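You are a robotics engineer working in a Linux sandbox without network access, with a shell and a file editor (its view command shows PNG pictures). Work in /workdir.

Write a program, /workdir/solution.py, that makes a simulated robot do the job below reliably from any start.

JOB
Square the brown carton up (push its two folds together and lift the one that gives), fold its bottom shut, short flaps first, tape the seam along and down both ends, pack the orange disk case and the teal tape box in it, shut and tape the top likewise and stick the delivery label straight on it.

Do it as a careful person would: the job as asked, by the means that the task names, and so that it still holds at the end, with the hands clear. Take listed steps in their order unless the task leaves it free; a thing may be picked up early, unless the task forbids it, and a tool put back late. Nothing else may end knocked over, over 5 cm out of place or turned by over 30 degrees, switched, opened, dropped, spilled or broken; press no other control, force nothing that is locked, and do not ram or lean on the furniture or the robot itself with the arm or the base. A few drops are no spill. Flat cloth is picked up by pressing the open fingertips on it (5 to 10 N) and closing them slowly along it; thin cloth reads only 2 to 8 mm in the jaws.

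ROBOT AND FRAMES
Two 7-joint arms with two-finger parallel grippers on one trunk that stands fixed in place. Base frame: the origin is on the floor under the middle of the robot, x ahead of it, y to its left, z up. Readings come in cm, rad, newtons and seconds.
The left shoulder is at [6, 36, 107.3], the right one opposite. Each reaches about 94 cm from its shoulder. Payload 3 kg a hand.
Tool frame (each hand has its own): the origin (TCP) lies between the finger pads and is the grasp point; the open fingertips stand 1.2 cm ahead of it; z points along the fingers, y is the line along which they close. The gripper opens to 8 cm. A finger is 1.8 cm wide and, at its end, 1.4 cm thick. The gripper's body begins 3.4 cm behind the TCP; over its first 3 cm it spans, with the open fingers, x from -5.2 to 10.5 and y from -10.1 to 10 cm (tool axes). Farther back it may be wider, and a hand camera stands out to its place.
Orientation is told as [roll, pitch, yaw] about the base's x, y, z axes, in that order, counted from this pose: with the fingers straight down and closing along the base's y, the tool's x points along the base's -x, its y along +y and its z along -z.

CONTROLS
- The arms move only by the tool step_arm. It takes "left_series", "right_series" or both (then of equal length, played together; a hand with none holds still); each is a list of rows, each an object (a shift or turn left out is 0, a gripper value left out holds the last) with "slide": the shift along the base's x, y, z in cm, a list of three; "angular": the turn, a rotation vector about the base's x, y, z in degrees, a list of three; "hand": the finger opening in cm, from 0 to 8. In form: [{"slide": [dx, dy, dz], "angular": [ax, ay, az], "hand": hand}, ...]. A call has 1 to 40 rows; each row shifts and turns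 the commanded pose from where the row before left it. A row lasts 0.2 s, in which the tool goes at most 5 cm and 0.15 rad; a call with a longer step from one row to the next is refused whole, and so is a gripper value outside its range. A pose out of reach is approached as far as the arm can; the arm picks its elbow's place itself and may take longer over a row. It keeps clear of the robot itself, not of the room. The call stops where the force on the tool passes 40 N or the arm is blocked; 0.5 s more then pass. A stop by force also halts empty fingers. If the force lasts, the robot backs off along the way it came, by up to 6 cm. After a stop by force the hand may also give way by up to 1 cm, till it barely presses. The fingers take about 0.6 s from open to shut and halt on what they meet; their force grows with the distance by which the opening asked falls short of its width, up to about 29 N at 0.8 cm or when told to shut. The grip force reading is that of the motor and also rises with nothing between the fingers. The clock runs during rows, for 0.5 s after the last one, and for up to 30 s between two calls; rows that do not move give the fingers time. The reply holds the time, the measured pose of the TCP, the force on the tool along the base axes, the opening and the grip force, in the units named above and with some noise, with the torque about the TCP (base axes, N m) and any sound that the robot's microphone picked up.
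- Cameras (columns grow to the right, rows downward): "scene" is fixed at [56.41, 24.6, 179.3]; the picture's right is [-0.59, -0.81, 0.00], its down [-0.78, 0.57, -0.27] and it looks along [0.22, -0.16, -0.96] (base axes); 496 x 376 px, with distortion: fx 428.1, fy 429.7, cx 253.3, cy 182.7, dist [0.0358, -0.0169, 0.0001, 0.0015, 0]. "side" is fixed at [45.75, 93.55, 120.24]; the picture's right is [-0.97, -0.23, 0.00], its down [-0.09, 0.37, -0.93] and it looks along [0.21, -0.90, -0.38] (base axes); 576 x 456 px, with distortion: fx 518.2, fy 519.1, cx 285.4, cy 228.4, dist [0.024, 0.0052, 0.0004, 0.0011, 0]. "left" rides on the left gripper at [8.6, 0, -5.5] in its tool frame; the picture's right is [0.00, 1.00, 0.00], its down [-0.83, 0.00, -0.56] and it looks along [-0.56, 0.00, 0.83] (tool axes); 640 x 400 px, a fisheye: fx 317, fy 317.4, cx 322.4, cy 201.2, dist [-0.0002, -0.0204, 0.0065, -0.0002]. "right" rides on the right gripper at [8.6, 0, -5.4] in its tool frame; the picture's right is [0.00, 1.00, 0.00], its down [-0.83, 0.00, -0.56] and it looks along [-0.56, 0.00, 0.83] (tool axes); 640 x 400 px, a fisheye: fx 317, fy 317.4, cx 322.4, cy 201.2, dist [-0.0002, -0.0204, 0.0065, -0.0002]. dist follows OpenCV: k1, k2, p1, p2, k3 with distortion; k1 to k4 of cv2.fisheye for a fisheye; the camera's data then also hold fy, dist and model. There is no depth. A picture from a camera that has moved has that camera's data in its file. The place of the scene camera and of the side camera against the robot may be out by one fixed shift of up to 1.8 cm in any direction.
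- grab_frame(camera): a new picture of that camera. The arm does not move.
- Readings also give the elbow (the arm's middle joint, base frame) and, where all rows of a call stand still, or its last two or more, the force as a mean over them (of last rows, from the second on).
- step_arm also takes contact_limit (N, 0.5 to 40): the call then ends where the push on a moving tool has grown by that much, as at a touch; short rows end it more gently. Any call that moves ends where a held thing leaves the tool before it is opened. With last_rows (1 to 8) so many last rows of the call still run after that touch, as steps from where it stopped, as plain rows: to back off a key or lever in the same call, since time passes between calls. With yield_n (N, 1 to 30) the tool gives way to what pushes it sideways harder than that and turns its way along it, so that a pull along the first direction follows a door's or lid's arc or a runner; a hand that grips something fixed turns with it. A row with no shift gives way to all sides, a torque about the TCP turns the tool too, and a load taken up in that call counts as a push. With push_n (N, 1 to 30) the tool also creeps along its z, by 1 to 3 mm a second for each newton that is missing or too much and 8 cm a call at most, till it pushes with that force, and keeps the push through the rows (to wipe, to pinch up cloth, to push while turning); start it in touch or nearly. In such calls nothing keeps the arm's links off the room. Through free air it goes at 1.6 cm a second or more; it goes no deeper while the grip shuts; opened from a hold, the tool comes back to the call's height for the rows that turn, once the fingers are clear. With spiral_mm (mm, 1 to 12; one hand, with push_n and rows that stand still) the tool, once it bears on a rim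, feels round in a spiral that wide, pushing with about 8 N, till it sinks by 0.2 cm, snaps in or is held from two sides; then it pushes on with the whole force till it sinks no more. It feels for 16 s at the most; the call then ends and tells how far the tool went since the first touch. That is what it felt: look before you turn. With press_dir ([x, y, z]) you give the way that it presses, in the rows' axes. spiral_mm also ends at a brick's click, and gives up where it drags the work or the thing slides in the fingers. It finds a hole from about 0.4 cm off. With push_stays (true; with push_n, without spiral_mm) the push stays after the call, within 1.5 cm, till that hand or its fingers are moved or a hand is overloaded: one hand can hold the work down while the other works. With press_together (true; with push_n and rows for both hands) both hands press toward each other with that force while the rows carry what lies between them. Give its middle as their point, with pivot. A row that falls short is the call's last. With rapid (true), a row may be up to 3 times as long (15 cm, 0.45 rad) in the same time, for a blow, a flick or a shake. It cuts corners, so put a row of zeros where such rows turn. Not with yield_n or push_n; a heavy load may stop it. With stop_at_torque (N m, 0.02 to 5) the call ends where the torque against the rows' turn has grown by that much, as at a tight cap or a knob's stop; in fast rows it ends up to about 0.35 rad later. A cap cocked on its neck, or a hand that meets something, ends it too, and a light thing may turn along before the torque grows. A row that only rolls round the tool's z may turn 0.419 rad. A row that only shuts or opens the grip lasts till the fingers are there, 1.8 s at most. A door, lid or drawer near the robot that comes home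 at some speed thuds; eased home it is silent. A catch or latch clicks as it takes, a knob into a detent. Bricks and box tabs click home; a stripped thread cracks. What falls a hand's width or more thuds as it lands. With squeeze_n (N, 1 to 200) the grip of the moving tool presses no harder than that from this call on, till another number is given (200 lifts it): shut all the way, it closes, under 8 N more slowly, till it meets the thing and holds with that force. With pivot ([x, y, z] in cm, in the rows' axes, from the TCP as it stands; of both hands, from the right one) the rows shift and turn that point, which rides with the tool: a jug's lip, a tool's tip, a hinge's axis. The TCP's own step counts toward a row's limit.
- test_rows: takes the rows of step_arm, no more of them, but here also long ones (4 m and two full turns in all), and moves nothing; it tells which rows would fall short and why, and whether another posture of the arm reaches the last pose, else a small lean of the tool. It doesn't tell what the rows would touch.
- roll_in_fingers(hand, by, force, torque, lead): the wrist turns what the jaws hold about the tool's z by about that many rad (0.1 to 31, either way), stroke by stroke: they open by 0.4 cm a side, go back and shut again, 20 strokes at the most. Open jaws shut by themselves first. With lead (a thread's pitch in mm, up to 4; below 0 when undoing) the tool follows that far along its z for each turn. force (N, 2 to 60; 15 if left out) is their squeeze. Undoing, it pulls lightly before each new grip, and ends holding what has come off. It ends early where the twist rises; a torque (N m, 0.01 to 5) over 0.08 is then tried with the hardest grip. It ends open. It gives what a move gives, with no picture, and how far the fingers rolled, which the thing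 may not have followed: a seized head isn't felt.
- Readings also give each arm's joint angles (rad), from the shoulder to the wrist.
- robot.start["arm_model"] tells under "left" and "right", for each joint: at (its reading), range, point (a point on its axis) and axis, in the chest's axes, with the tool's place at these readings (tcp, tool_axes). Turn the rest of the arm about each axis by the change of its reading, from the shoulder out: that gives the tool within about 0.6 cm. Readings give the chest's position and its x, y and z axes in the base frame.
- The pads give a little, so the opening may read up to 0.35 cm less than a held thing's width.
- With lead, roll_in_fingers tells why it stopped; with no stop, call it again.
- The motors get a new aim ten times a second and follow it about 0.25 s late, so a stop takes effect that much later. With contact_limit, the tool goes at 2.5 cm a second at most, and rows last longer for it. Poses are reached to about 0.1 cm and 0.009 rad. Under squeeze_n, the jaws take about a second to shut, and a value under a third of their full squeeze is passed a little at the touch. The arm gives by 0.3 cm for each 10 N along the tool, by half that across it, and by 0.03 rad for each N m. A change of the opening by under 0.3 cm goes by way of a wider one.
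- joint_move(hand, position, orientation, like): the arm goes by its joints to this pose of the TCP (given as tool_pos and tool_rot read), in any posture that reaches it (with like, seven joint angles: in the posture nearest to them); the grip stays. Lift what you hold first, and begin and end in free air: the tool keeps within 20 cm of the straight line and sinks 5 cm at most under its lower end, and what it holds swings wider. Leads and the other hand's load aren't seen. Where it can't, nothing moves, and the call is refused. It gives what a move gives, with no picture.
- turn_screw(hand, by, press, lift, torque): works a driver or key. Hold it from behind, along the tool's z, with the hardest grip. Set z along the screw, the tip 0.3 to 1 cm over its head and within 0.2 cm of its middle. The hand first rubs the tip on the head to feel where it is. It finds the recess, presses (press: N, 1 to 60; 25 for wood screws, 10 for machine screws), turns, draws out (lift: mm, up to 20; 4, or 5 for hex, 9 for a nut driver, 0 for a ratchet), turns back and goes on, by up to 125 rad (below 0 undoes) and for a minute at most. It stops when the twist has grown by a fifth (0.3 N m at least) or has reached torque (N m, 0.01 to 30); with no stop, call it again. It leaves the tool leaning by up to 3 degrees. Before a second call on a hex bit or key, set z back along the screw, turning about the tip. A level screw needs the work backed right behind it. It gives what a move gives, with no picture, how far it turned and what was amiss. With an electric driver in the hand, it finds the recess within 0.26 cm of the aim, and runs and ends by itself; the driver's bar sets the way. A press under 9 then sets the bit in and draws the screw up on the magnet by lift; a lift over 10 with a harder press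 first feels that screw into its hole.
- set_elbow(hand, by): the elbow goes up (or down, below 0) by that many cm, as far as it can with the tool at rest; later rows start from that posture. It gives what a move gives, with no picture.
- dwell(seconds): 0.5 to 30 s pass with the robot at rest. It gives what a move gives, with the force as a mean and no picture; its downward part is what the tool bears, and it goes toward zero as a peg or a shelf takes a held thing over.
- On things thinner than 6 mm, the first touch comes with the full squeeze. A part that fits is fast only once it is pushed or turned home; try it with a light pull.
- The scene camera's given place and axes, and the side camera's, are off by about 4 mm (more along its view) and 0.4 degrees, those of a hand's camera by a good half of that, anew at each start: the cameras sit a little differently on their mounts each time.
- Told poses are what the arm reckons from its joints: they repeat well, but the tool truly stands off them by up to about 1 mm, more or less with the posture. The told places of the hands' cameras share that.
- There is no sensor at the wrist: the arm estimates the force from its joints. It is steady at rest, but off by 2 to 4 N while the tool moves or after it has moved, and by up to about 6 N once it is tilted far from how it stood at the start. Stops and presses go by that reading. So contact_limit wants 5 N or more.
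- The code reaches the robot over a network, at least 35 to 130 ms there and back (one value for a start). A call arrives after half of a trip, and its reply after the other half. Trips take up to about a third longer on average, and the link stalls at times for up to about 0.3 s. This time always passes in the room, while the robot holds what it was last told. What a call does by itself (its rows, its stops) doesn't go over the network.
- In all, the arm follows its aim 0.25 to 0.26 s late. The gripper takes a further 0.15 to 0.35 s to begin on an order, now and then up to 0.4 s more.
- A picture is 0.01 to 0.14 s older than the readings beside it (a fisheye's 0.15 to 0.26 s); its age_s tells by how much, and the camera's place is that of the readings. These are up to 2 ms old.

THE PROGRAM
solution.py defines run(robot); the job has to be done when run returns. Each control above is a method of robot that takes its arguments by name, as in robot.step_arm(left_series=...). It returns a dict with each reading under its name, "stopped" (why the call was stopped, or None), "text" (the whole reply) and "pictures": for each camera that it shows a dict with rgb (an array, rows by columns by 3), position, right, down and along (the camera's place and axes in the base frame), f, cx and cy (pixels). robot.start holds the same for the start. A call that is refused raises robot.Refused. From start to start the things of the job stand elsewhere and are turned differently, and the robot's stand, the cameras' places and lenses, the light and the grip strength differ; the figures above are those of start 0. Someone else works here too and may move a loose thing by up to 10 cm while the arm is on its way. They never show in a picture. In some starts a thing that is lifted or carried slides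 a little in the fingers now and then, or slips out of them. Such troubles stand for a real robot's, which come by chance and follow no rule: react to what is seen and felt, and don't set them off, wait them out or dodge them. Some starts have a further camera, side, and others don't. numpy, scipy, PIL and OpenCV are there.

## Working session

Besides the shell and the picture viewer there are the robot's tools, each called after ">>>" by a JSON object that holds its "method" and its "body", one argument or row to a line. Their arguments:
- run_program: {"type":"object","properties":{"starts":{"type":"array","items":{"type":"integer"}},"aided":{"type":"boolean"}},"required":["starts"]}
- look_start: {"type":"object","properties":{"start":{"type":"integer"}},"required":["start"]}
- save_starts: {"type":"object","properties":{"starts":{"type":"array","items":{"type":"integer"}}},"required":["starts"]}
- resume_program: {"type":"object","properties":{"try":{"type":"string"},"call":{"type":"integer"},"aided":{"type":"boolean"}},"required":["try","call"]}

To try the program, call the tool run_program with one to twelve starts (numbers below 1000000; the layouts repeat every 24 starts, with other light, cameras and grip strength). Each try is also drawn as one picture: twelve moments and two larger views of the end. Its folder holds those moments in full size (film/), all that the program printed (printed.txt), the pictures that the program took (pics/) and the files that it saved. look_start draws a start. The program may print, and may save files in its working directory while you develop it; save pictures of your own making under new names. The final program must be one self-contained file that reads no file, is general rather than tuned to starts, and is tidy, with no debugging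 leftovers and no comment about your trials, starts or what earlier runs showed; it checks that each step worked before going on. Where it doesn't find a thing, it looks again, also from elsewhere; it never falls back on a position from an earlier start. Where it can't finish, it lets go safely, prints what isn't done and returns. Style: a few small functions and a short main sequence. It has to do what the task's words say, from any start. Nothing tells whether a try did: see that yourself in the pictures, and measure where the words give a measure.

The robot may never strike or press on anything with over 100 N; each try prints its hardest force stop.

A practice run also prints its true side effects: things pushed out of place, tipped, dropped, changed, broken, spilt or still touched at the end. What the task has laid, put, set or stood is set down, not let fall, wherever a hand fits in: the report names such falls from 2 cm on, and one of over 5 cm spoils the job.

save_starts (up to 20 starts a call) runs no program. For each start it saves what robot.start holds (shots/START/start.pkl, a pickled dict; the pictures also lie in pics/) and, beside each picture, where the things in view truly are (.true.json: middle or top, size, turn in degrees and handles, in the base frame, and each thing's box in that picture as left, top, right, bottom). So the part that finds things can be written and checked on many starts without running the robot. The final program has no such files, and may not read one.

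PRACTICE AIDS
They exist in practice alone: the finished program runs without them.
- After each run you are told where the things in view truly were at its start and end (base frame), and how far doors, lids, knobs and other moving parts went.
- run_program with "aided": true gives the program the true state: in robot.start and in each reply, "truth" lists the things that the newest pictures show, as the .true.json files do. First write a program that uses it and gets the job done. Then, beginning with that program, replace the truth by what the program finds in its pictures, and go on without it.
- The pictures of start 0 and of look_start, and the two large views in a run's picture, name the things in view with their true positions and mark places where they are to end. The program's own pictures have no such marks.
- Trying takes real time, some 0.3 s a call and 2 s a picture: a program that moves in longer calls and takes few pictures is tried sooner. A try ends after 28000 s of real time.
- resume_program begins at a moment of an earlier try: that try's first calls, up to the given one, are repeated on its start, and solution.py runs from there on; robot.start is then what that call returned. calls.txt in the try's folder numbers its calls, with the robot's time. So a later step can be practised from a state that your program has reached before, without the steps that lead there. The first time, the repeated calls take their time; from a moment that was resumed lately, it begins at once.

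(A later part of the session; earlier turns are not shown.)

```bash
cd /workdir && ls && cat dev/lib0.py dev/lib1.py dev/e9.py
```

```text
dev
pics
runs
shots
solution.py
start0
tmp
import numpy as np, cv2, json, pickle
from scipy.spatial.transform import Rotation as Rot
R0 = np.diag([-1.0, 1.0, -1.0])
def V(*a): return np.array(a, float)
def unit(v): v=np.asarray(v,float); return v/np.linalg.norm(v)
def rot(axis, deg): return Rot.from_rotvec(unit(axis)*np.radians(deg)).as_matrix()
X,Y,Z=np.eye(3)
def frame(z, x=None, y=None):
    z=unit(z)
    if x is not None:
        x=unit(x-np.dot(x,z)*z); y=np.cross(z,x)
    else:
        y=unit(y-np.dot(y,z)*z); x=np.cross(y,z)
    return np.column_stack([x,y,z])
def angles(h,R):
    z=R[:,2]; ax=np.cross(-Z,z); n=np.linalg.norm(ax); sw=ax*np.arctan2(n,-z[2])/max(n,1e-12)
    M=Rot.from_rotvec(-sw).as_matrix()@R@R0.T; mid=np.radians(40 if h=='right' else -40)
    return V(sw[0],sw[1],(np.arctan2(M[1,0],M[0,0])-mid+np.pi)%(2*np.pi)-np.pi+mid)
def turned(a): return Rot.from_rotvec([a[0],a[1],0]).as_matrix()@Rot.from_rotvec([0,0,a[2]]).as_matrix()@R0
class Bot:
    def __init__(s, robot):
        s.r=robot; s.last=robot.start; s.n=0; s.cmd={h:s.pose(h) for h in ('left','right')}
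    def pose(s,h):
        return np.array(s.last[h+'_tool_pos'],float), Rot.from_euler('xyz',s.last[h+'_tool_rot']).as_matrix()@R0
    def force(s,h): return np.array(s.last[h+'_contact_force'])
    def call(s,name,**k):
        r=getattr(s.r,name)(**k)
        if 'left_tool_pos' in r: s.last={**s.last,**r}
        else: s.last={**s.last,**r}
        s.n+=1
        return r
    def path(s,ways,v=4.0,w=7.0,**k):
        ways={h:[tuple(x)+(None,)*(3-len(x)) for x in wy] for h,wy in ways.items()}
        poses={h:[s.cmd[h]+(None,)] for h in ways}
        for leg in zip(*ways.values()):
            n=1; ends={}
            for h,(q,Q,g) in zip(ways,leg):
                p,R,_=poses[h][-1]; q=p if q is None else np.asarray(q,float); Q=R if Q is None else Q
                a,c=angles(h,R),angles(h,Q); ends[h]=(p,q,a,c,g)
                mids=[turned(a+(c-a)*t) for t in np.linspace(0,1,7)]
                turn=6*max(np.degrees(Rot.from_matrix(A@B.T).magnitude()) for A,B in zip(mids,mids[1:]))
                n=max(n,int(np.ceil(max(np.linalg.norm(q-p)/v,turn/w)-1e-3)))
            for h,(p,q,a,c,g) in ends.items():
                poses[h]+=[(p+(q-p)*i/n,turned(a+(c-a)*i/n),g) for i in range(1,n+1)]
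        total=len(poses[h])-1
        for i in range(0,total,40):
            rows={}
            for h,ps in poses.items():
                ps=ps[i:i+41]
                rows[h+'_series']=[{'slide':(q-p).tolist(),'angular':np.degrees(Rot.from_matrix(Q@R.T).as_rotvec()).tolist(),**({} if g is None else {'hand':float(g)})} for (p,R,_),(q,Q,g) in zip(ps,ps[1:])]
            r=s.call('step_arm',**rows,**k)
            for h,ps in poses.items():
                p,R,_=ps[min(i+40,total)]
                s.cmd[h]=(p,R); q,Q=s.pose(h); e=Rot.from_matrix(Q@R.T).magnitude()
                if r['stopped'] or k.get('push_n'): s.cmd[h]=(q,Q)
                elif np.linalg.norm(p-q)>2.0 or e>0.15:
                    print('  short',h,np.round(p-q,2),round(e,2),s.last[h+'_joint angles']); raise RuntimeError('short')
            if r['stopped']:
                if 'as much as was asked' not in r['stopped']: print('  stopped:',r['stopped'][:150])
                break
        return r
    def go(s,h,p=None,R=None,g=None,**k):
        return s.path({h:[(p,R,g)]},**k)
    def jm(s,h,p,R,**k):
        r=s.call('joint_move',hand=h,position=list(map(float,p)),orientation=Rot.from_matrix(R@R0.T).as_euler('xyz').tolist(),**k); s.cmd[h]=s.pose(h); return r
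    def snap(s,name,*cams):
        for c in cams:
            r=s.call('grab_frame',camera=c); pic=r['pictures'][c]
            cv2.imwrite(f'{name}_{c}.png',pic['rgb'][...,::-1])
            pickle.dump((pic,r.get('truth')),open(f'{name}_{c}.pkl','wb'))
        return r
    def show(s,tag=''):
        L=s.last
        print(tag,'t',L['time_s'],*[f"| {h[0]} p{L[h+'_tool_pos']} F{L[h+'_contact_force']} o{L[h+'_opening']}".replace(', ',' ') for h in ('left','right')])
def truth(r):
    t=r.get('truth') or []
    if isinstance(t,dict): t=t.get('things',t)
    return {x['name']:x for x in t}
def camlook(eye,at,up):
    """tool pose so that the hand camera at eye looks at `at`; tool x leans to `up`"""
    a=unit(np.asarray(at,float)-eye); u=unit(up-np.dot(up,a)*a)
    z=0.83*a+0.56*u; x=-0.56*a+0.83*u
    R=frame(z,x=x)
    return np.asarray(eye,float)-R@V(8.6,0,-5.5),R
def ang(r,tag=''):
    T=truth(r)
    c=T.get('brown carton',{})
    print(tag,'carton',c.get('centre'),c.get('yaw'),c.get('tilt'),' '.join(f"{''.join(w[0] for w in n.split()[2:]) if 'back' not in n else 'K'+''.join(w[0] for w in n.split()[3:])}={t['now']}" for n,t in T.items() if 'now' in t))
import time
T0=time.time()
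L_,W_,H_,TH=21.0,15.0,9.6,0.35
def panels(th):
    """wall name -> (inner start point, direction along wall, outward normal, width) in (u,w,n), origin mid of front wall's inner face"""
    c,s=np.cos(np.radians(th)),np.sin(np.radians(th)); d=V(c,0,s); m=V(s,0,-c)
    return {'front':(V(0,0,0),X,-Z,L_),'right':(V(L_/2,0,0)+d*W_/2,d,m,W_),'back':(d*W_,X,Z,L_),'left':(V(-L_/2,0,0)+d*W_/2,d,-m,W_)}
def fit_truth(T):
    th=None
    for k,sg in (('left',0),('right',0),('back',1)):
        t=T.get(f'brown carton {k} wall')
        if t: th=180-t['now'] if sg else t['now']
    if th is None: th=90
    P=panels(th); a=[];bb=[]
    if 'brown carton' in T: a.append(V(0,0,-TH/2)); bb.append(T['brown carton']['centre'])
    fl={}
    for k,(c,d,m,wd) in P.items():
        t=T.get(f'brown carton {k} wall')
        if t: a.append(c+m*TH/2); bb.append(t['centre'])
        for e,sg in (('bottom',-1),('top',1)):
            t=T.get(f'brown carton {k} {e} flap')
            if t:
                hp=c+m*TH/2+Y*sg*(4.8 if wd==L_ else 4.4); f=np.radians(t['now']); fl[k,e]=t['now']
                a+= [hp,hp+3.8*(Y*sg*np.cos(f)-m*np.sin(f))]; bb+=[t['pivot'],t['centre']]
    a=np.array(a);bb=np.array(bb,float)
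    R,rs=Rot.align_vectors(bb-bb.mean(0),a-a.mean(0)); R=R.as_matrix()
    o=bb.mean(0)-R@a.mean(0)
    mid=o+R@(P['back'][0]/2)
    return mid,R,th,fl
def state(b,name,cam='side',tag=''):
    r=b.snap(name,cam); T=truth(r)
    try: mid,R,th,fl=fit_truth(T)
    except Exception as e: print(name,'no fit',e); return None
    f=lambda v:' '.join(f'{x:.2f}' for x in v)
    print(name,'mid',f(mid),'| u',f(R[:,0]),'| w',f(R[:,1]),'| th',round(th,1),' '.join(f"{k[0].replace('back','K')[0]}{k[1][0]}={v:.0f}" for k,v in fl.items() if abs(v)>0.5))
    b.T=T
    return mid,R,th,fl
TIP=V(-0.9,0,1.2)
def tipped(edge,R,tip=TIP): return edge-R@tip,R
def side_hand(sg,tilt,roll=0):
    """hand on side sg (+1 left), pointing down and inward by tilt, camera outward"""
    return rot(Y,roll)@rot(X,-sg*tilt)@frame(-Z,x=sg*Y)
HANDS=(('left',1),('right',-1))
def park(b,t,dest):
    c=V(*t['centre']); yaw=(t['yaw']-90+170)%180-170
    R=rot(Z,yaw)@R0; z=75+t['size'][2]-0.5
    p=V(c[0],c[1],z); Rp=rot(Z,-90)@R0
    b.path({'left':[(p+Z*10,R,8),(p,R)]})
    b.go('left',g=0,squeeze_n=20)
    q=V(*dest,z+0.1)
    b.path({'left':[(p+Z*7,R),(q+Z*7,Rp),(q,Rp)]})
    b.go('left',g=8); b.go('left',q+Z*14)
def flat(T):
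    mid,C,th,fl=fit_truth(T); return V(mid[0],mid[1],75),np.degrees(np.arctan2(C[1,0],C[0,0]))
def drag(b,c,yaw,goal):
    R=rot(Z,yaw+90)@R0
    b.path({'right':[(c+Z*10,R,8),(c+Z*2.8,R)]})
    b.go('right',c+Z*1.6,v=0.3,contact_limit=6)
    z=b.pose('right')[0][2]*Z
    g=V(goal[0],goal[1],0)
    b.path({'right':[(None,None)]*3+[(V(c[0],c[1],0)*0.5+g*0.5+z,R),(g+z,R0)]},v=1.2,w=3,push_n=6)
    b.go('right',b.pose('right')[0]+Z*12)
def both(b,poses,**k): return b.path({h:[p[h] for p in poses] for h,_ in HANDS},**k)
def square(b,c):
    A=c+Y*18
    def pose(th,gap,dz=0,g=None,back=None):
        t=np.radians(th); cot=1/np.tan(np.radians(max(back or th,1))); off=max(0,2.2-6.5*cot,0.7-10.7*cot)
        return {'left':tipped(A+Y*(off+gap)+Z*(np.interp(th,[16,50],[0.42,0.75])+dz),side_hand(1,np.interp(th,[16,50],[11,20])))+(g,),
                'right':tipped(A-Y*(21+15*np.cos(t)+gap)+Z*(0.42+15*np.sin(t)+dz),side_hand(-1,np.interp(th,[45,100],[15,0])))+(g,)}
    both(b,[pose(2,2,12,5),pose(2,2,1)])
    both(b,[pose(2,1.5),pose(2,-0.65)],v=0.4); b.show('pressed')
    both(b,[pose(*s) for s in [(4,-0.65),(6,-0.65),(10,-0.65),(16,-0.6)]],v=0.4); b.show('16')
    state(b,'q16')
    both(b,[pose(t,-0.15) for t in range(21,112,5)],v=2); b.show('111')
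    state(b,'q111')
    both(b,[pose(t,g,back=111) for t,g in ((108,0.2),(104,0.4),(99,0.6),(94,0.8),(88,1.0),(84,2.5))],v=0.6)
    state(b,'qback')
    both(b,[pose(84,4,0,back=111),pose(84,6,8,back=111)])
    return state(b,'qfree')
def hug(c,half,roll,gap,g=None):
    return {h:tipped(c+Y*sg*(half+gap),rot(Y,roll)@rot(X,-sg*70)@frame(-Z,x=-sg*Y),V(0.9,0,1.2))+(g,) for h,sg in HANDS}
def tip_over(b,c,dest,ext,half,r0,off):
    """ext: (x half towards far, z half below) of the box about c before the turn"""
    both(b,[hug(c+off+Z*12,half,r0,9,6),hug(c+off,half,r0,5),hug(c+off,half,r0,2.5)])
    both(b,[hug(c+off,half,r0,-0.4)],v=0.5); b.show('hug')
    state(b,'hug')
    way=[]
    for a in range(0,91,6):
        t=np.radians(a); p=c+(dest-c)*a/90; p[2]=75+ext[1]*np.cos(t)+ext[0]*np.sin(t)+1.0
        p=p+rot(Y,a)@off
        way.append(hug(p,half,a+r0,-0.4))
    both(b,way); b.show('turned')
    p[2]-=0.95
    both(b,[hug(p,half,r0+90,-0.4)],v=0.4); b.show('down')
    state(b,'down')
    both(b,[hug(p,half,r0+90,0.6)],v=0.5); both(b,[hug(p,half,r0+90,6),hug(p+Z*14,half,r0+90,10)])
    return state(b,'stood')
LOW=V(0.9,0,1.2)
def sides(c,out,h,tilt,g=None):
    return {n:tipped(V(c[0],c[1]+sg*out,h),side_hand(sg,tilt),LOW)+(g,) for n,sg in HANDS}
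def short_flaps(b,c,zh):
    both(b,[sides(c,20,zh+10,60,8),sides(c,13.5,zh+5,60)])
    both(b,[sides(c,8.1,zh+5,60)],v=1); b.show('in'); state(b,'a0')
    for k,h in enumerate((2.5,0.2,-1.0)):
        both(b,[sides(c,8.1,zh+h,60)],v=0.6); b.show(f'h{h}'); state(b,f'a{k+1}')
    both(b,[sides(c,8.1,zh+3,60),sides(c,20,zh+11,60)],v=1.5); state(b,'a4')
def pinch_yaw(b,c,goal,ztop):
    R=rot(Z,90)@R0; p=V(c[0]-7.675,c[1],ztop-2)
    
    b.path({'right':[(b.cmd['right'][0]+Z*8,R,5),(p+Z*6,R),(p,R)]})
    b.go('right',g=0,squeeze_n=200); b.show('pinch')
    b.go('right',p+Z*1.2,v=0.6); state(b,'y0'); b.show('lift')
    way=[]
    for a in range(6,91,6):
        q=c+(goal-c)*a/90; way.append((V(q[0],q[1],ztop-0.8)-rot(Z,a)@X*7.675,rot(Z,a)@R))
    b.path({'right':way}); state(b,'y1')
    b.go('right',way[-1][0]-Z*1.2,v=0.6); b.go('right',g=4); b.go('right',way[-1][0]+Z*6)
    return state(b,'y2')
def long_flaps(b,c,zh):
    both(b,[sides(c,18,zh+14,40,6),sides(c,11,zh+6,40)])
    both(b,[sides(c,7.5,zh+5.5,40),sides(c,5.2,zh+4.8,40)],v=1); b.show('l30'); state(b,'l0')
    both(b,[sides(c,3.6,zh+3,40),sides(c,3,zh+1.2,40)],v=1); b.show('l75'); state(b,'l1')
    both(b,[sides(c,3,zh+0.1,40)],v=0.5); b.show('l90'); state(b,'l2')
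    both(b,[sides(c,4,zh+4,40),sides(c,14,zh+12,40)],v=2); return state(b,'l3')
def ends(c,d,h,g=None):
    out={}
    for n,sg in HANDS:
        R=rot(Y,-8 if sg<0 else 0)@side_hand(sg,12)
        inner=4.7*np.sign(R[0,1]*sg)
        out[n]=tipped(V(c[0]-sg*(10.675-d),c[1],h),R,V(0,inner,1.2))+(g,)
    return out
def overbend(b,c,zh):
    both(b,[ends(c,2.4,zh+12,8),ends(c,2.4,zh+3)])
    for k,(d,h,t) in enumerate([(2.4,-1.2,0),(2.4,-2.0,0),(2.2,-3.0,0),(2.2,-3.0,6),(1.9,-3.5,0)]):
        both(b,[ends(c,2.4,zh+0.5),ends(c,d,zh+h)],v=0.7)
        if t: b.call('dwell',seconds=t)
        b.show(f'deep{k}'); state(b,f'o{k}')
        both(b,[ends(c,2.4,zh+3)],v=1.5); r=state(b,f'r{k}')
    both(b,[ends(c,2.4,zh+12)])
    return r
def run(robot):
    b=Bot(robot)
    mid,C,th,fl=state(b,'s0')
    mid,C,th,fl=overbend(b,mid,91.8)
    if min(fl[k] for k in fl if k[0] in('left','right') and k[1]=='bottom')>76: long_flaps(b,mid,92.2)
```

>>> {"method": "resume_program", "body": {
  "try": "runs/014_start14",
  "call": 58,
  "aided": true
}}

```text
start 14: the program ran to its end; ended at 149 s after 33 calls; force stops 0; side effects: none; picture: runs/015_start14/film.png
truly, at the start (base frame, cm): brown carton middle [70.3, -3.3, 75.2], turned -100.0 degrees; orange disk case middle [57.4, 18.0, 76.7], turned -9.0 degrees; brown carton inside top [66.2, -2.5, 82.8], turned -100.0 degrees; teal tape box middle [70.2, 26.7, 76.2], turned 119.0 degrees; delivery label middle [89.5, 17.5, 82.5], turned -90.0 degrees; brown carton back bottom flap middle [59.2, -16.5, 76.1], turned to 0.0 degrees (shut 90.0, open 0.0); brown carton right bottom flap middle [59.0, -19.5, 75.4], turned to -0.0 degrees (shut 90.0, open 0.0); brown carton back wall middle [67.7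, -18.0, 76.1], turned to 178.0 degrees (shut 90.0, open 0.0); brown carton right wall middle [67.1, -21.0, 75.4], turned to 2.0 degrees (shut 90.0, open 0.0); brown carton front bottom flap middle [61.8, -1.8, 75.2], turned to 0.0 degrees (shut 90.0, open 0.0); brown carton left bottom flap middle [62.7, 1.1, 75.8], turned to 0.0 degrees (shut 90.0, open 0.0); label feeder middle [92.1, 17.5, 78.7], turned -90.0 degrees; brown carton left wall middle [70.9, -0.3, 75.8], turned to 2.0 degrees (shut 90.0, open 0.0); brown carton back top flap middle [76.2, -19.6, 76.1], turned to 0.0 degrees (shut 90.0, open 0.0); brown carton right top flap middle [75.2, -22.5, 75.4], turned to -0.0 degrees (shut 90.0, open 0.0); brown carton left top flap middle [79.0, -1.8, 75.8], turned to 0.0 degrees (shut 90.0, open 0.0)
truly, at the end (base frame, cm): brown carton middle [66.1, -15.9, 87.4], turned 3.0 degrees; orange disk case middle [60.0, 42.0, 76.7], turned 0.0 degrees; brown carton inside top [65.8, -8.2, 91.6], turned 3.0 degrees; teal tape box middle [63.7, 30.5, 76.2], turned 79.0 degrees; delivery label middle [89.5, 17.5, 82.5], turned -90.0 degrees; brown carton front bottom flap middle [66.0, -13.3, 95.0], turned to 43.5 degrees (shut 90.0, open 0.0); brown carton back bottom flap middle [66.2, -3.1, 95.0], turned to 42.8 degrees (shut 90.0, open 0.0); brown carton back wall middle [66.1, -0.5, 87.4], turned to 92.6 degrees (shut 90.0, open 0.0); brown carton left bottom flap middle [59.2, -8.7, 91.7], turned to 92.0 degrees (shut 90.0, open 0.0); brown carton right bottom flap middle [73.0, -7.7, 91.4], turned to 95.7 degrees (shut 90.0, open 0.0); brown carton right wall middle [76.8, -7.7, 87.4], turned to 87.4 degrees (shut 90.0, open 0.0); brown carton left wall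 middle [55.4, -8.7, 87.4], turned to 87.4 degrees (shut 90.0, open 0.0); brown carton front top flap middle [66.1, -15.8, 78.8], turned to 0.9 degrees (shut 90.0, open 0.0); brown carton back top flap middle [66.1, -0.5, 78.8], turned to 0.3 degrees (shut 90.0, open 0.0); brown carton left top flap middle [55.4, -8.7, 79.2], turned to -0.0 degrees (shut 90.0, open 0.0); brown carton right top flap middle [76.7, -7.7, 79.2], turned to 0.5 degrees (shut 90.0, open 0.0)
truly, parts that move: brown carton back bottom flap turns from 90 (shut) to 0 (open) degrees: 0 at the start, -1.5 to 86.2 on the way, 42.8 at the end; brown carton right bottom flap turns from 90 (shut) to 0 (open) degrees: -0 at the start, -0 to 161.6 on the way, 95.7 at the end; brown carton back wall turns from 90 (shut) to 0 (open) degrees: 178 at the start, 87.6 to 178 on the way, 92.6 at the end; brown carton right wall turns from 90 (shut) to 0 (open) degrees: 2 at the start, 2 to 92.4 on the way, 87.4 at the end; brown carton front bottom flap turns from 90 (shut) to 0 (open) degrees: 0 at the start, -2 to 87.5 on the way, 43.5 at the end; brown carton left bottom flap turns from 90 (shut) to 0 (open) degrees: 0 at the start, 0 to 158.1 on the way, 92 at the end; brown carton left wall turns from 90 (shut) to 0 (open) degrees: 2 at the start, 2 to 92.4 on the way, 87.4 at the end; brown carton back top flap turns from 90 (shut) to 0 (open) degrees: 0 at the start, -0.2 to 4.3 on the way, 0.3 at the end
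s0 mid 66.40 -8.12 87.40 | u 1.00 0.00 -0.00 | w -0.00 0.00 -1.00 | th 86.8 ft=1 rb=56 Kt=1 lb=57
deep0 t 110.4 | l p[53.53 -7.98 92.38] F[-1.8 0.2 10.0] o8.01 | r p[79.33 -8.45 93.02] F[-1.6 -1.9 10.4] o8.01
o0 mid 66.40 -8.15 87.39 | u 1.00 -0.00 0.00 | w 0.00 0.00 -1.00 | th 87.4 fb=-2 ft=2 rb=119 Kb=-2 Kt=1 lb=118
r0 mid 66.40 -8.20 87.41 | u 1.00 0.00 -0.00 | w -0.00 -0.00 -1.00 | th 86.6 fb=-2 ft=1 rb=65 Kb=-2 Kt=1 lb=61
deep1 t 114.4 | l p[53.6 -7.9 91.39] F[3.4 -1.4 5.4] o8.01 | r p[79.14 -8.35 91.8] F[-4.0 0.7 6.1] o8.01
o1 mid 66.40 -8.15 87.40 | u 1.00 0.00 0.00 | w 0.00 -0.00 -1.00 | th 87.5 fb=-2 ft=1 rb=141 Kb=-2 Kt=1 lb=137
r1 mid 66.40 -8.17 87.40 | u 1.00 0.02 -0.00 | w -0.00 -0.00 -1.00 | th 87.4 fb=-1 ft=1 rb=88 Kb=-1 Kt=1 lb=71
deep2 t 118.9 | l p[53.35 -7.89 90.36] F[2.2 -0.1 4.8] o8.01 | r p[79.31 -8.35 90.81] F[-3.4 -1.5 3.1] o8.01
o2 mid 66.31 -8.18 87.40 | u 1.00 0.02 0.00 | w 0.00 0.00 -1.00 | th 87.4 fb=-1 ft=1 rb=156 Kb=-1 Kt=1 lb=153
r2 mid 66.28 -8.20 87.40 | u 1.00 0.07 0.00 | w 0.00 -0.00 -1.00 | th 87.4 fb=-1 ft=1 rb=94 Kb=-1 Kt=1 lb=93
deep3 t 130.2 | l p[53.37 -7.89 90.38] F[1.8 -1.4 3.4] o8.01 | r p[79.38 -8.3 90.81] F[-3.3 -0.9 2.7] o8.01
o3 mid 66.30 -8.20 87.40 | u 1.00 0.07 -0.00 | w -0.00 -0.00 -1.00 | th 87.2 fb=-1 ft=1 rb=157 Kb=-1 Kt=1 lb=151
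r3 mid 66.30 -8.18 87.40 | u 0.99 0.13 -0.00 | w -0.00 -0.00 -1.00 | th 87.4 fb=-1 ft=1 rb=101 Kb=-1 Kt=1 lb=101
deep4 t 134.9 | l p[53.08 -7.89 89.82] F[0.7 -1.6 4.2] o8.01 | r p[79.62 -8.32 90.28] F[-5.9 -0.6 3.4] o8.01
o4 mid 66.31 -8.18 87.40 | u 0.99 0.13 -0.00 | w -0.00 -0.00 -1.00 | th 87.5 fb=-1 ft=1 rb=162 Kb=-1 Kt=1 lb=158
r4 mid 66.23 -8.14 87.40 | u 0.97 0.24 -0.00 | w -0.00 -0.00 -1.00 | th 87.4 fb=-1 ft=1 rb=103 Kb=-1 Kt=1 lb=102
l30 t 142.8 | l p[66.49 -2.64 98.79] F[2.5 4.1 2.1] o6.05 | r p[66.2 -13.56 98.66] F[-3.1 -3.2 3.4] o6.02
l0 mid 66.28 -8.14 87.41 | u 1.00 0.06 0.00 | w 0.00 0.00 -1.00 | th 92.4 fb=34 ft=1 rb=97 Kb=33 Kt=1 lb=93
l75 t 144.7 | l p[66.36 -5.12 95.36] F[1.1 -1.3 6.0] o6.05 | r p[66.19 -11.13 95.26] F[-2.3 -0.1 6.4] o6.02
l1 mid 66.28 -8.15 87.40 | u 1.00 0.06 0.00 | w 0.00 0.00 -1.00 | th 92.4 fb=75 ft=1 rb=97 Kb=73 lb=93
l90 t 146.1 | l p[66.28 -5.22 94.23] F[0.9 -3.6 7.4] o6.02 | r p[66.22 -11.08 94.15] F[-1.4 1.7 6.7] o5.98
l2 mid 66.28 -8.15 87.40 | u 1.00 0.06 0.00 | w 0.00 0.00 -1.00 | th 92.4 fb=88 ft=1 rb=97 Kb=86 lb=93
l3 mid 66.10 -8.20 87.40 | u 1.00 0.05 -0.00 | w -0.00 0.00 -1.00 | th 87.4 fb=44 ft=1 rb=96 Kb=43 lb=92
```

```bash
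cd /workdir && ls runs/015_start14 && tail -8 runs/015_start14/calls.txt && cat dev/e7.py && cat dev/mock.py tmp/t4.py
```

```text
calls.txt
film
film.png
l0_side.pkl
l0_side.png
l1_side.pkl
l1_side.png
l2_side.pkl
l2_side.png
l3_side.pkl
l3_side.png
o0_side.pkl
o0_side.png
o1_side.pkl
o1_side.png
o2_side.pkl
o2_side.png
o3_side.pkl
o3_side.png
o4_side.pkl
o4_side.png
pics
printed.txt
r0_side.pkl
r0_side.png
r1_side.pkl
r1_side.png
r2_side.pkl
r2_side.png
r3_side.pkl
r3_side.png
r4_side.pkl
r4_side.png
s0_side.pkl
s0_side.png
solution.py
84 142.8 s step_arm
85 143.0 s grab_frame
86 144.7 s step_arm
87 144.8 s grab_frame
88 146.1 s step_arm
89 146.3 s grab_frame
90 149.0 s step_arm
91 149.1 s grab_frame
TIP=V(-0.9,0,1.2)
def tipped(edge,R,tip=TIP): return edge-R@tip,R
def side_hand(sg,tilt,roll=0):
    """hand on side sg (+1 left), pointing down and inward by tilt, camera outward"""
    return rot(Y,roll)@rot(X,-sg*tilt)@frame(-Z,x=sg*Y)
HANDS=(('left',1),('right',-1))
def park(b,t,dest):
    c=V(*t['centre']); yaw=(t['yaw']-90+170)%180-170
    R=rot(Z,yaw)@R0; z=75+t['size'][2]-0.5
    p=V(c[0],c[1],z); Rp=rot(Z,-90)@R0
    b.path({'left':[(p+Z*10,R,8),(p,R)]})
    b.go('left',g=0,squeeze_n=20)
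    q=V(*dest,z+0.1)
    b.path({'left':[(p+Z*7,R),(q+Z*7,Rp),(q,Rp)]})
    b.go('left',g=8); b.go('left',q+Z*14)
def flat(T):
    mid,C,th,fl=fit_truth(T); return V(mid[0],mid[1],75),np.degrees(np.arctan2(C[1,0],C[0,0]))
def drag(b,c,yaw,goal):
    R=rot(Z,yaw+90)@R0
    b.path({'right':[(c+Z*10,R,8),(c+Z*2.8,R)]})
    b.go('right',c+Z*1.6,v=0.3,contact_limit=6)
    z=b.pose('right')[0][2]*Z
    g=V(goal[0],goal[1],0)
    b.path({'right':[(None,None)]*3+[(V(c[0],c[1],0)*0.5+g*0.5+z,R),(g+z,R0)]},v=1.2,w=3,push_n=6)
    b.go('right',b.pose('right')[0]+Z*12)
def both(b,poses,**k): return b.path({h:[p[h] for p in poses] for h,_ in HANDS},**k)
def square(b,c):
    A=c+Y*18
    def pose(th,gap,dz=0,g=None,back=None):
        t=np.radians(th); cot=1/np.tan(np.radians(max(back or th,1))); off=max(0,2.2-6.5*cot,0.7-10.7*cot)
        return {'left':tipped(A+Y*(off+gap)+Z*(np.interp(th,[16,50],[0.42,0.75])+dz),side_hand(1,np.interp(th,[16,50],[11,20])))+(g,),
                'right':tipped(A-Y*(21+15*np.cos(t)+gap)+Z*(0.42+15*np.sin(t)+dz),side_hand(-1,np.interp(th,[45,100],[15,0])))+(g,)}
    both(b,[pose(2,2,12,5),pose(2,2,1)])
    both(b,[pose(2,1.5),pose(2,-0.65)],v=0.4); b.show('pressed')
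    both(b,[pose(*s) for s in [(4,-0.65),(6,-0.65),(10,-0.65),(16,-0.6)]],v=0.4); b.show('16')
    state(b,'q16')
    both(b,[pose(t,-0.15) for t in range(21,112,5)],v=2); b.show('111')
    state(b,'q111')
    both(b,[pose(t,g,back=111) for t,g in ((108,0.2),(104,0.4),(99,0.6),(94,0.8),(88,1.0),(84,2.5))],v=0.6)
    state(b,'qback')
    both(b,[pose(84,4,0,back=111),pose(84,6,8,back=111)])
    return state(b,'qfree')
def hug(c,half,roll,gap,g=None):
    return {h:tipped(c+Y*sg*(half+gap),rot(Y,roll)@rot(X,-sg*70)@frame(-Z,x=-sg*Y),V(0.9,0,1.2))+(g,) for h,sg in HANDS}
def tip_over(b,c,dest,ext,half,r0,off):
    """ext: (x half towards far, z half below) of the box about c before the turn"""
    both(b,[hug(c+off+Z*12,half,r0,9,6),hug(c+off,half,r0,5),hug(c+off,half,r0,2.5)])
    both(b,[hug(c+off,half,r0,-0.4)],v=0.5); b.show('hug')
    state(b,'hug')
    way=[]
    for a in range(0,91,6):
        t=np.radians(a); p=c+(dest-c)*a/90; p[2]=75+ext[1]*np.cos(t)+ext[0]*np.sin(t)+1.0
        p=p+rot(Y,a)@off
        way.append(hug(p,half,a+r0,-0.4))
    both(b,way); b.show('turned')
    p[2]-=0.95
    both(b,[hug(p,half,r0+90,-0.4)],v=0.4); b.show('down')
    state(b,'down')
    both(b,[hug(p,half,r0+90,0.6)],v=0.5); both(b,[hug(p,half,r0+90,6),hug(p+Z*14,half,r0+90,10)])
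    return state(b,'stood')
def run_box(b,T):
    xb,yb=66,-8
    b.go('right',V(55,-30,105))
    park(b,T['orange disk case'],(60,42)); park(b,T['teal tape box'],(72,44))
    c,yaw=flat(T); print('flat',c,yaw)
    drag(b,c,yaw,(xb,-1))
    state(b,'dragged'); c,yaw=flat(b.T); print('flat',c,yaw)
    mid,C,th,fl=square(b,c)
    tip_over(b,V(mid[0],mid[1],82.85),V(xb,yb,0),(12.4,7.85),10.85,-45,V(0,0,2))
def gunR(gx,gz): return np.column_stack([gx,np.cross(gz,gx),gz])
def run_gun(b,T):
    tcp=V(-19,3.5,0.2); Tg=np.diag([-1.,1,-1]); z=75.93
    def gp(x,z,lean,y=-6):
        gx=-Z*np.cos(np.radians(lean))+X*np.sin(np.radians(lean)); G=gunR(gx,-Y)
        return V(x,y,z+1.25)+G@tcp,G@Tg
    b.go('left',b.pose('left')[0]+Z*3)
    for k,(lean,d) in enumerate([(0,1.2),(-25,1.2),(50,1.0),(-38,1.0)]):
        b.path({'right':[gp(80,79,lean),gp(80,z+0.5,lean)]})
        b.go('right',*gp(80,z-d,lean),v=0.3); b.show(f'press {lean}')
        b.call('dwell',seconds=1.5)
        b.go('right',*gp(70,z-d,lean),v=0.7); b.show('rolled')
        b.go('right',*gp(68,z+4,lean),v=1); b.show('up')
        b.snap(f't{k}','left')
def run(robot):
    b=Bot(robot); T=truth(robot.start)
    if robot.start['right_opening']<3: run_gun(b,T)
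    else: run_box(b,T)
import numpy as np, itertools
from scipy.spatial.transform import Rotation as Rot
from scipy.spatial import cKDTree
import ik
R0=np.diag([-1.,1,-1])
def box(x,y,z,st=1.2):
    ax=[np.linspace(a,b,max(2,int((b-a)/st)+2)) for a,b in (x,y,z)]
    return np.array([p for p in itertools.product(*ax) if any(abs(p[i]-l[0])<1e-9 or abs(p[i]-l[1])<1e-9 for i,l in enumerate((x,y,z)))])
def ball(r,n=80):
    i=np.arange(n)+0.5; z=1-2*i/n; a=i*2.39996; return r*np.c_[np.sqrt(1-z*z)*np.cos(a),np.sqrt(1-z*z)*np.sin(a),z]
BODY=np.vstack([box((-2.2,2.2),(-10.1,10.1),(-7,-3.4)),box((-3.2,3.2),(-10.1,10.1),(-11.5,-7)),box((-5.2,-2.9),(-2.1,2.1),(-8.6,-4.2)),box((7.6,10.3),(-1.3,1.3),(-6.9,-4.1))]+[ball(5)+[0,0,z] for z in (-15,-19,-23)])
def hand_pts(g):
    return np.vstack([BODY]+[box((-0.9,0.9),sorted((s*g/2,s*(g/2+1.4))),(-3.4,1.2)) for s in (1,-1)])
class Mock:
    class Refused(Exception): pass
    def __init__(s,q=None,quiet=False):
        s.q={h:np.array(q[h] if q else ik.Q0[h]) for h in ('left','right')}; s.g={'left':8,'right':8}; s.t=0; s.n=0; s.quiet=quiet
        s.cmd={h:ik.fk(h,s.q[h])[:2] for h in s.q}; s.start=s.read(); s.obst={}
    def read(s):
        r={'stopped':None,'text':'','time_s':round(s.t,1)}
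        for h,q in s.q.items():
            p,R,P,A=ik.fk(h,q)
            r.update({h+'_tool_pos':p.round(2).tolist(),h+'_tool_rot':Rot.from_matrix(R@R0.T).as_euler('xyz').tolist(),h+'_contact_force':[0,0,0],h+'_wrist_torque':[0,0,0],h+'_opening':s.g[h],h+'_grip_force':0,h+'_joint angles':q.round(2).tolist()})
        return r
    def pts(s,h):
        p,R,P,A=ik.fk(h,s.q[h])
        arm=[ball(r,50)+P[3]+(P[4]-P[3])*t for t,r in ((0,6.5),(0.25,6.5),(0.5,5.5),(0.75,5),(1,6))]
        return np.vstack([p+hand_pts(s.g[h])@R.T]+arm)
    def step_arm(s,left_series=None,right_series=None,**k):
        ser={h:r for h,r in (('left',left_series),('right',right_series)) if r}; n=len(next(iter(ser.values()))); assert n<=40
        mg={h:(9,0) for h in ser}; err={h:0 for h in ser}; low={h:999 for h in ser}; dmin=999
        for i in range(n):
            for h,rows in ser.items():
                row=rows[i]; p,R=s.cmd[h]; d=np.array(row.get('slide',[0,0,0])); a=np.radians(row.get('angular',[0,0,0]))
                assert np.linalg.norm(d)<=5.001 and np.linalg.norm(a)<=0.1501,(h,i,d,a)
                s.cmd[h]=(p+d,Rot.from_rotvec(a).as_matrix()@R); s.g[h]=row.get('hand',s.g[h])
                s.q[h],ep,er,P=ik.ik(h,s.q[h],*s.cmd[h]); lo,hi=ik.lim(h).T; m=np.minimum(s.q[h]-lo,hi-s.q[h])
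                mg[h]=min(mg[h],(round(m.min(),2),int(m.argmin())+1)); err[h]=max(err[h],ep+10*er)
            A={h:s.pts(h) for h in s.q}
            for h in ser: low[h]=min(low[h],A[h][A[h][:,0]>50][:,2].min() if (A[h][:,0]>50).any() else 999)
            dmin=min(dmin,cKDTree(A['left']).query(A['right'])[0].min())
        s.t+=0.2*n+0.6; s.n+=1
        bad=dmin<2 or any(mg[h][0]<0.2 or err[h]>0.15 for h in ser)
        if bad or not s.quiet: print('!!' if bad else '  ',s.n,f'rows {n} gap {dmin:.1f}',*[f'| {h[0]} margin {mg[h][0]} j{mg[h][1]} err {err[h]:.1f} low {low[h]:.1f}' for h in ser])
        return s.read()
    def dwell(s,seconds): s.t+=seconds; return s.read()
import sys; sys.path.insert(0,'/workdir/dev')
exec(open('/workdir/solution.py').read()); from mock import Mock
for yb in (-8,):
    m=Mock(); b=Bot(m); Bot.show=lambda *a:None
    state=lambda *a,**k:(V(66,yb,0),np.eye(3),90,{})
    overbend(b,V(66.4,yb,0),91.8)
```

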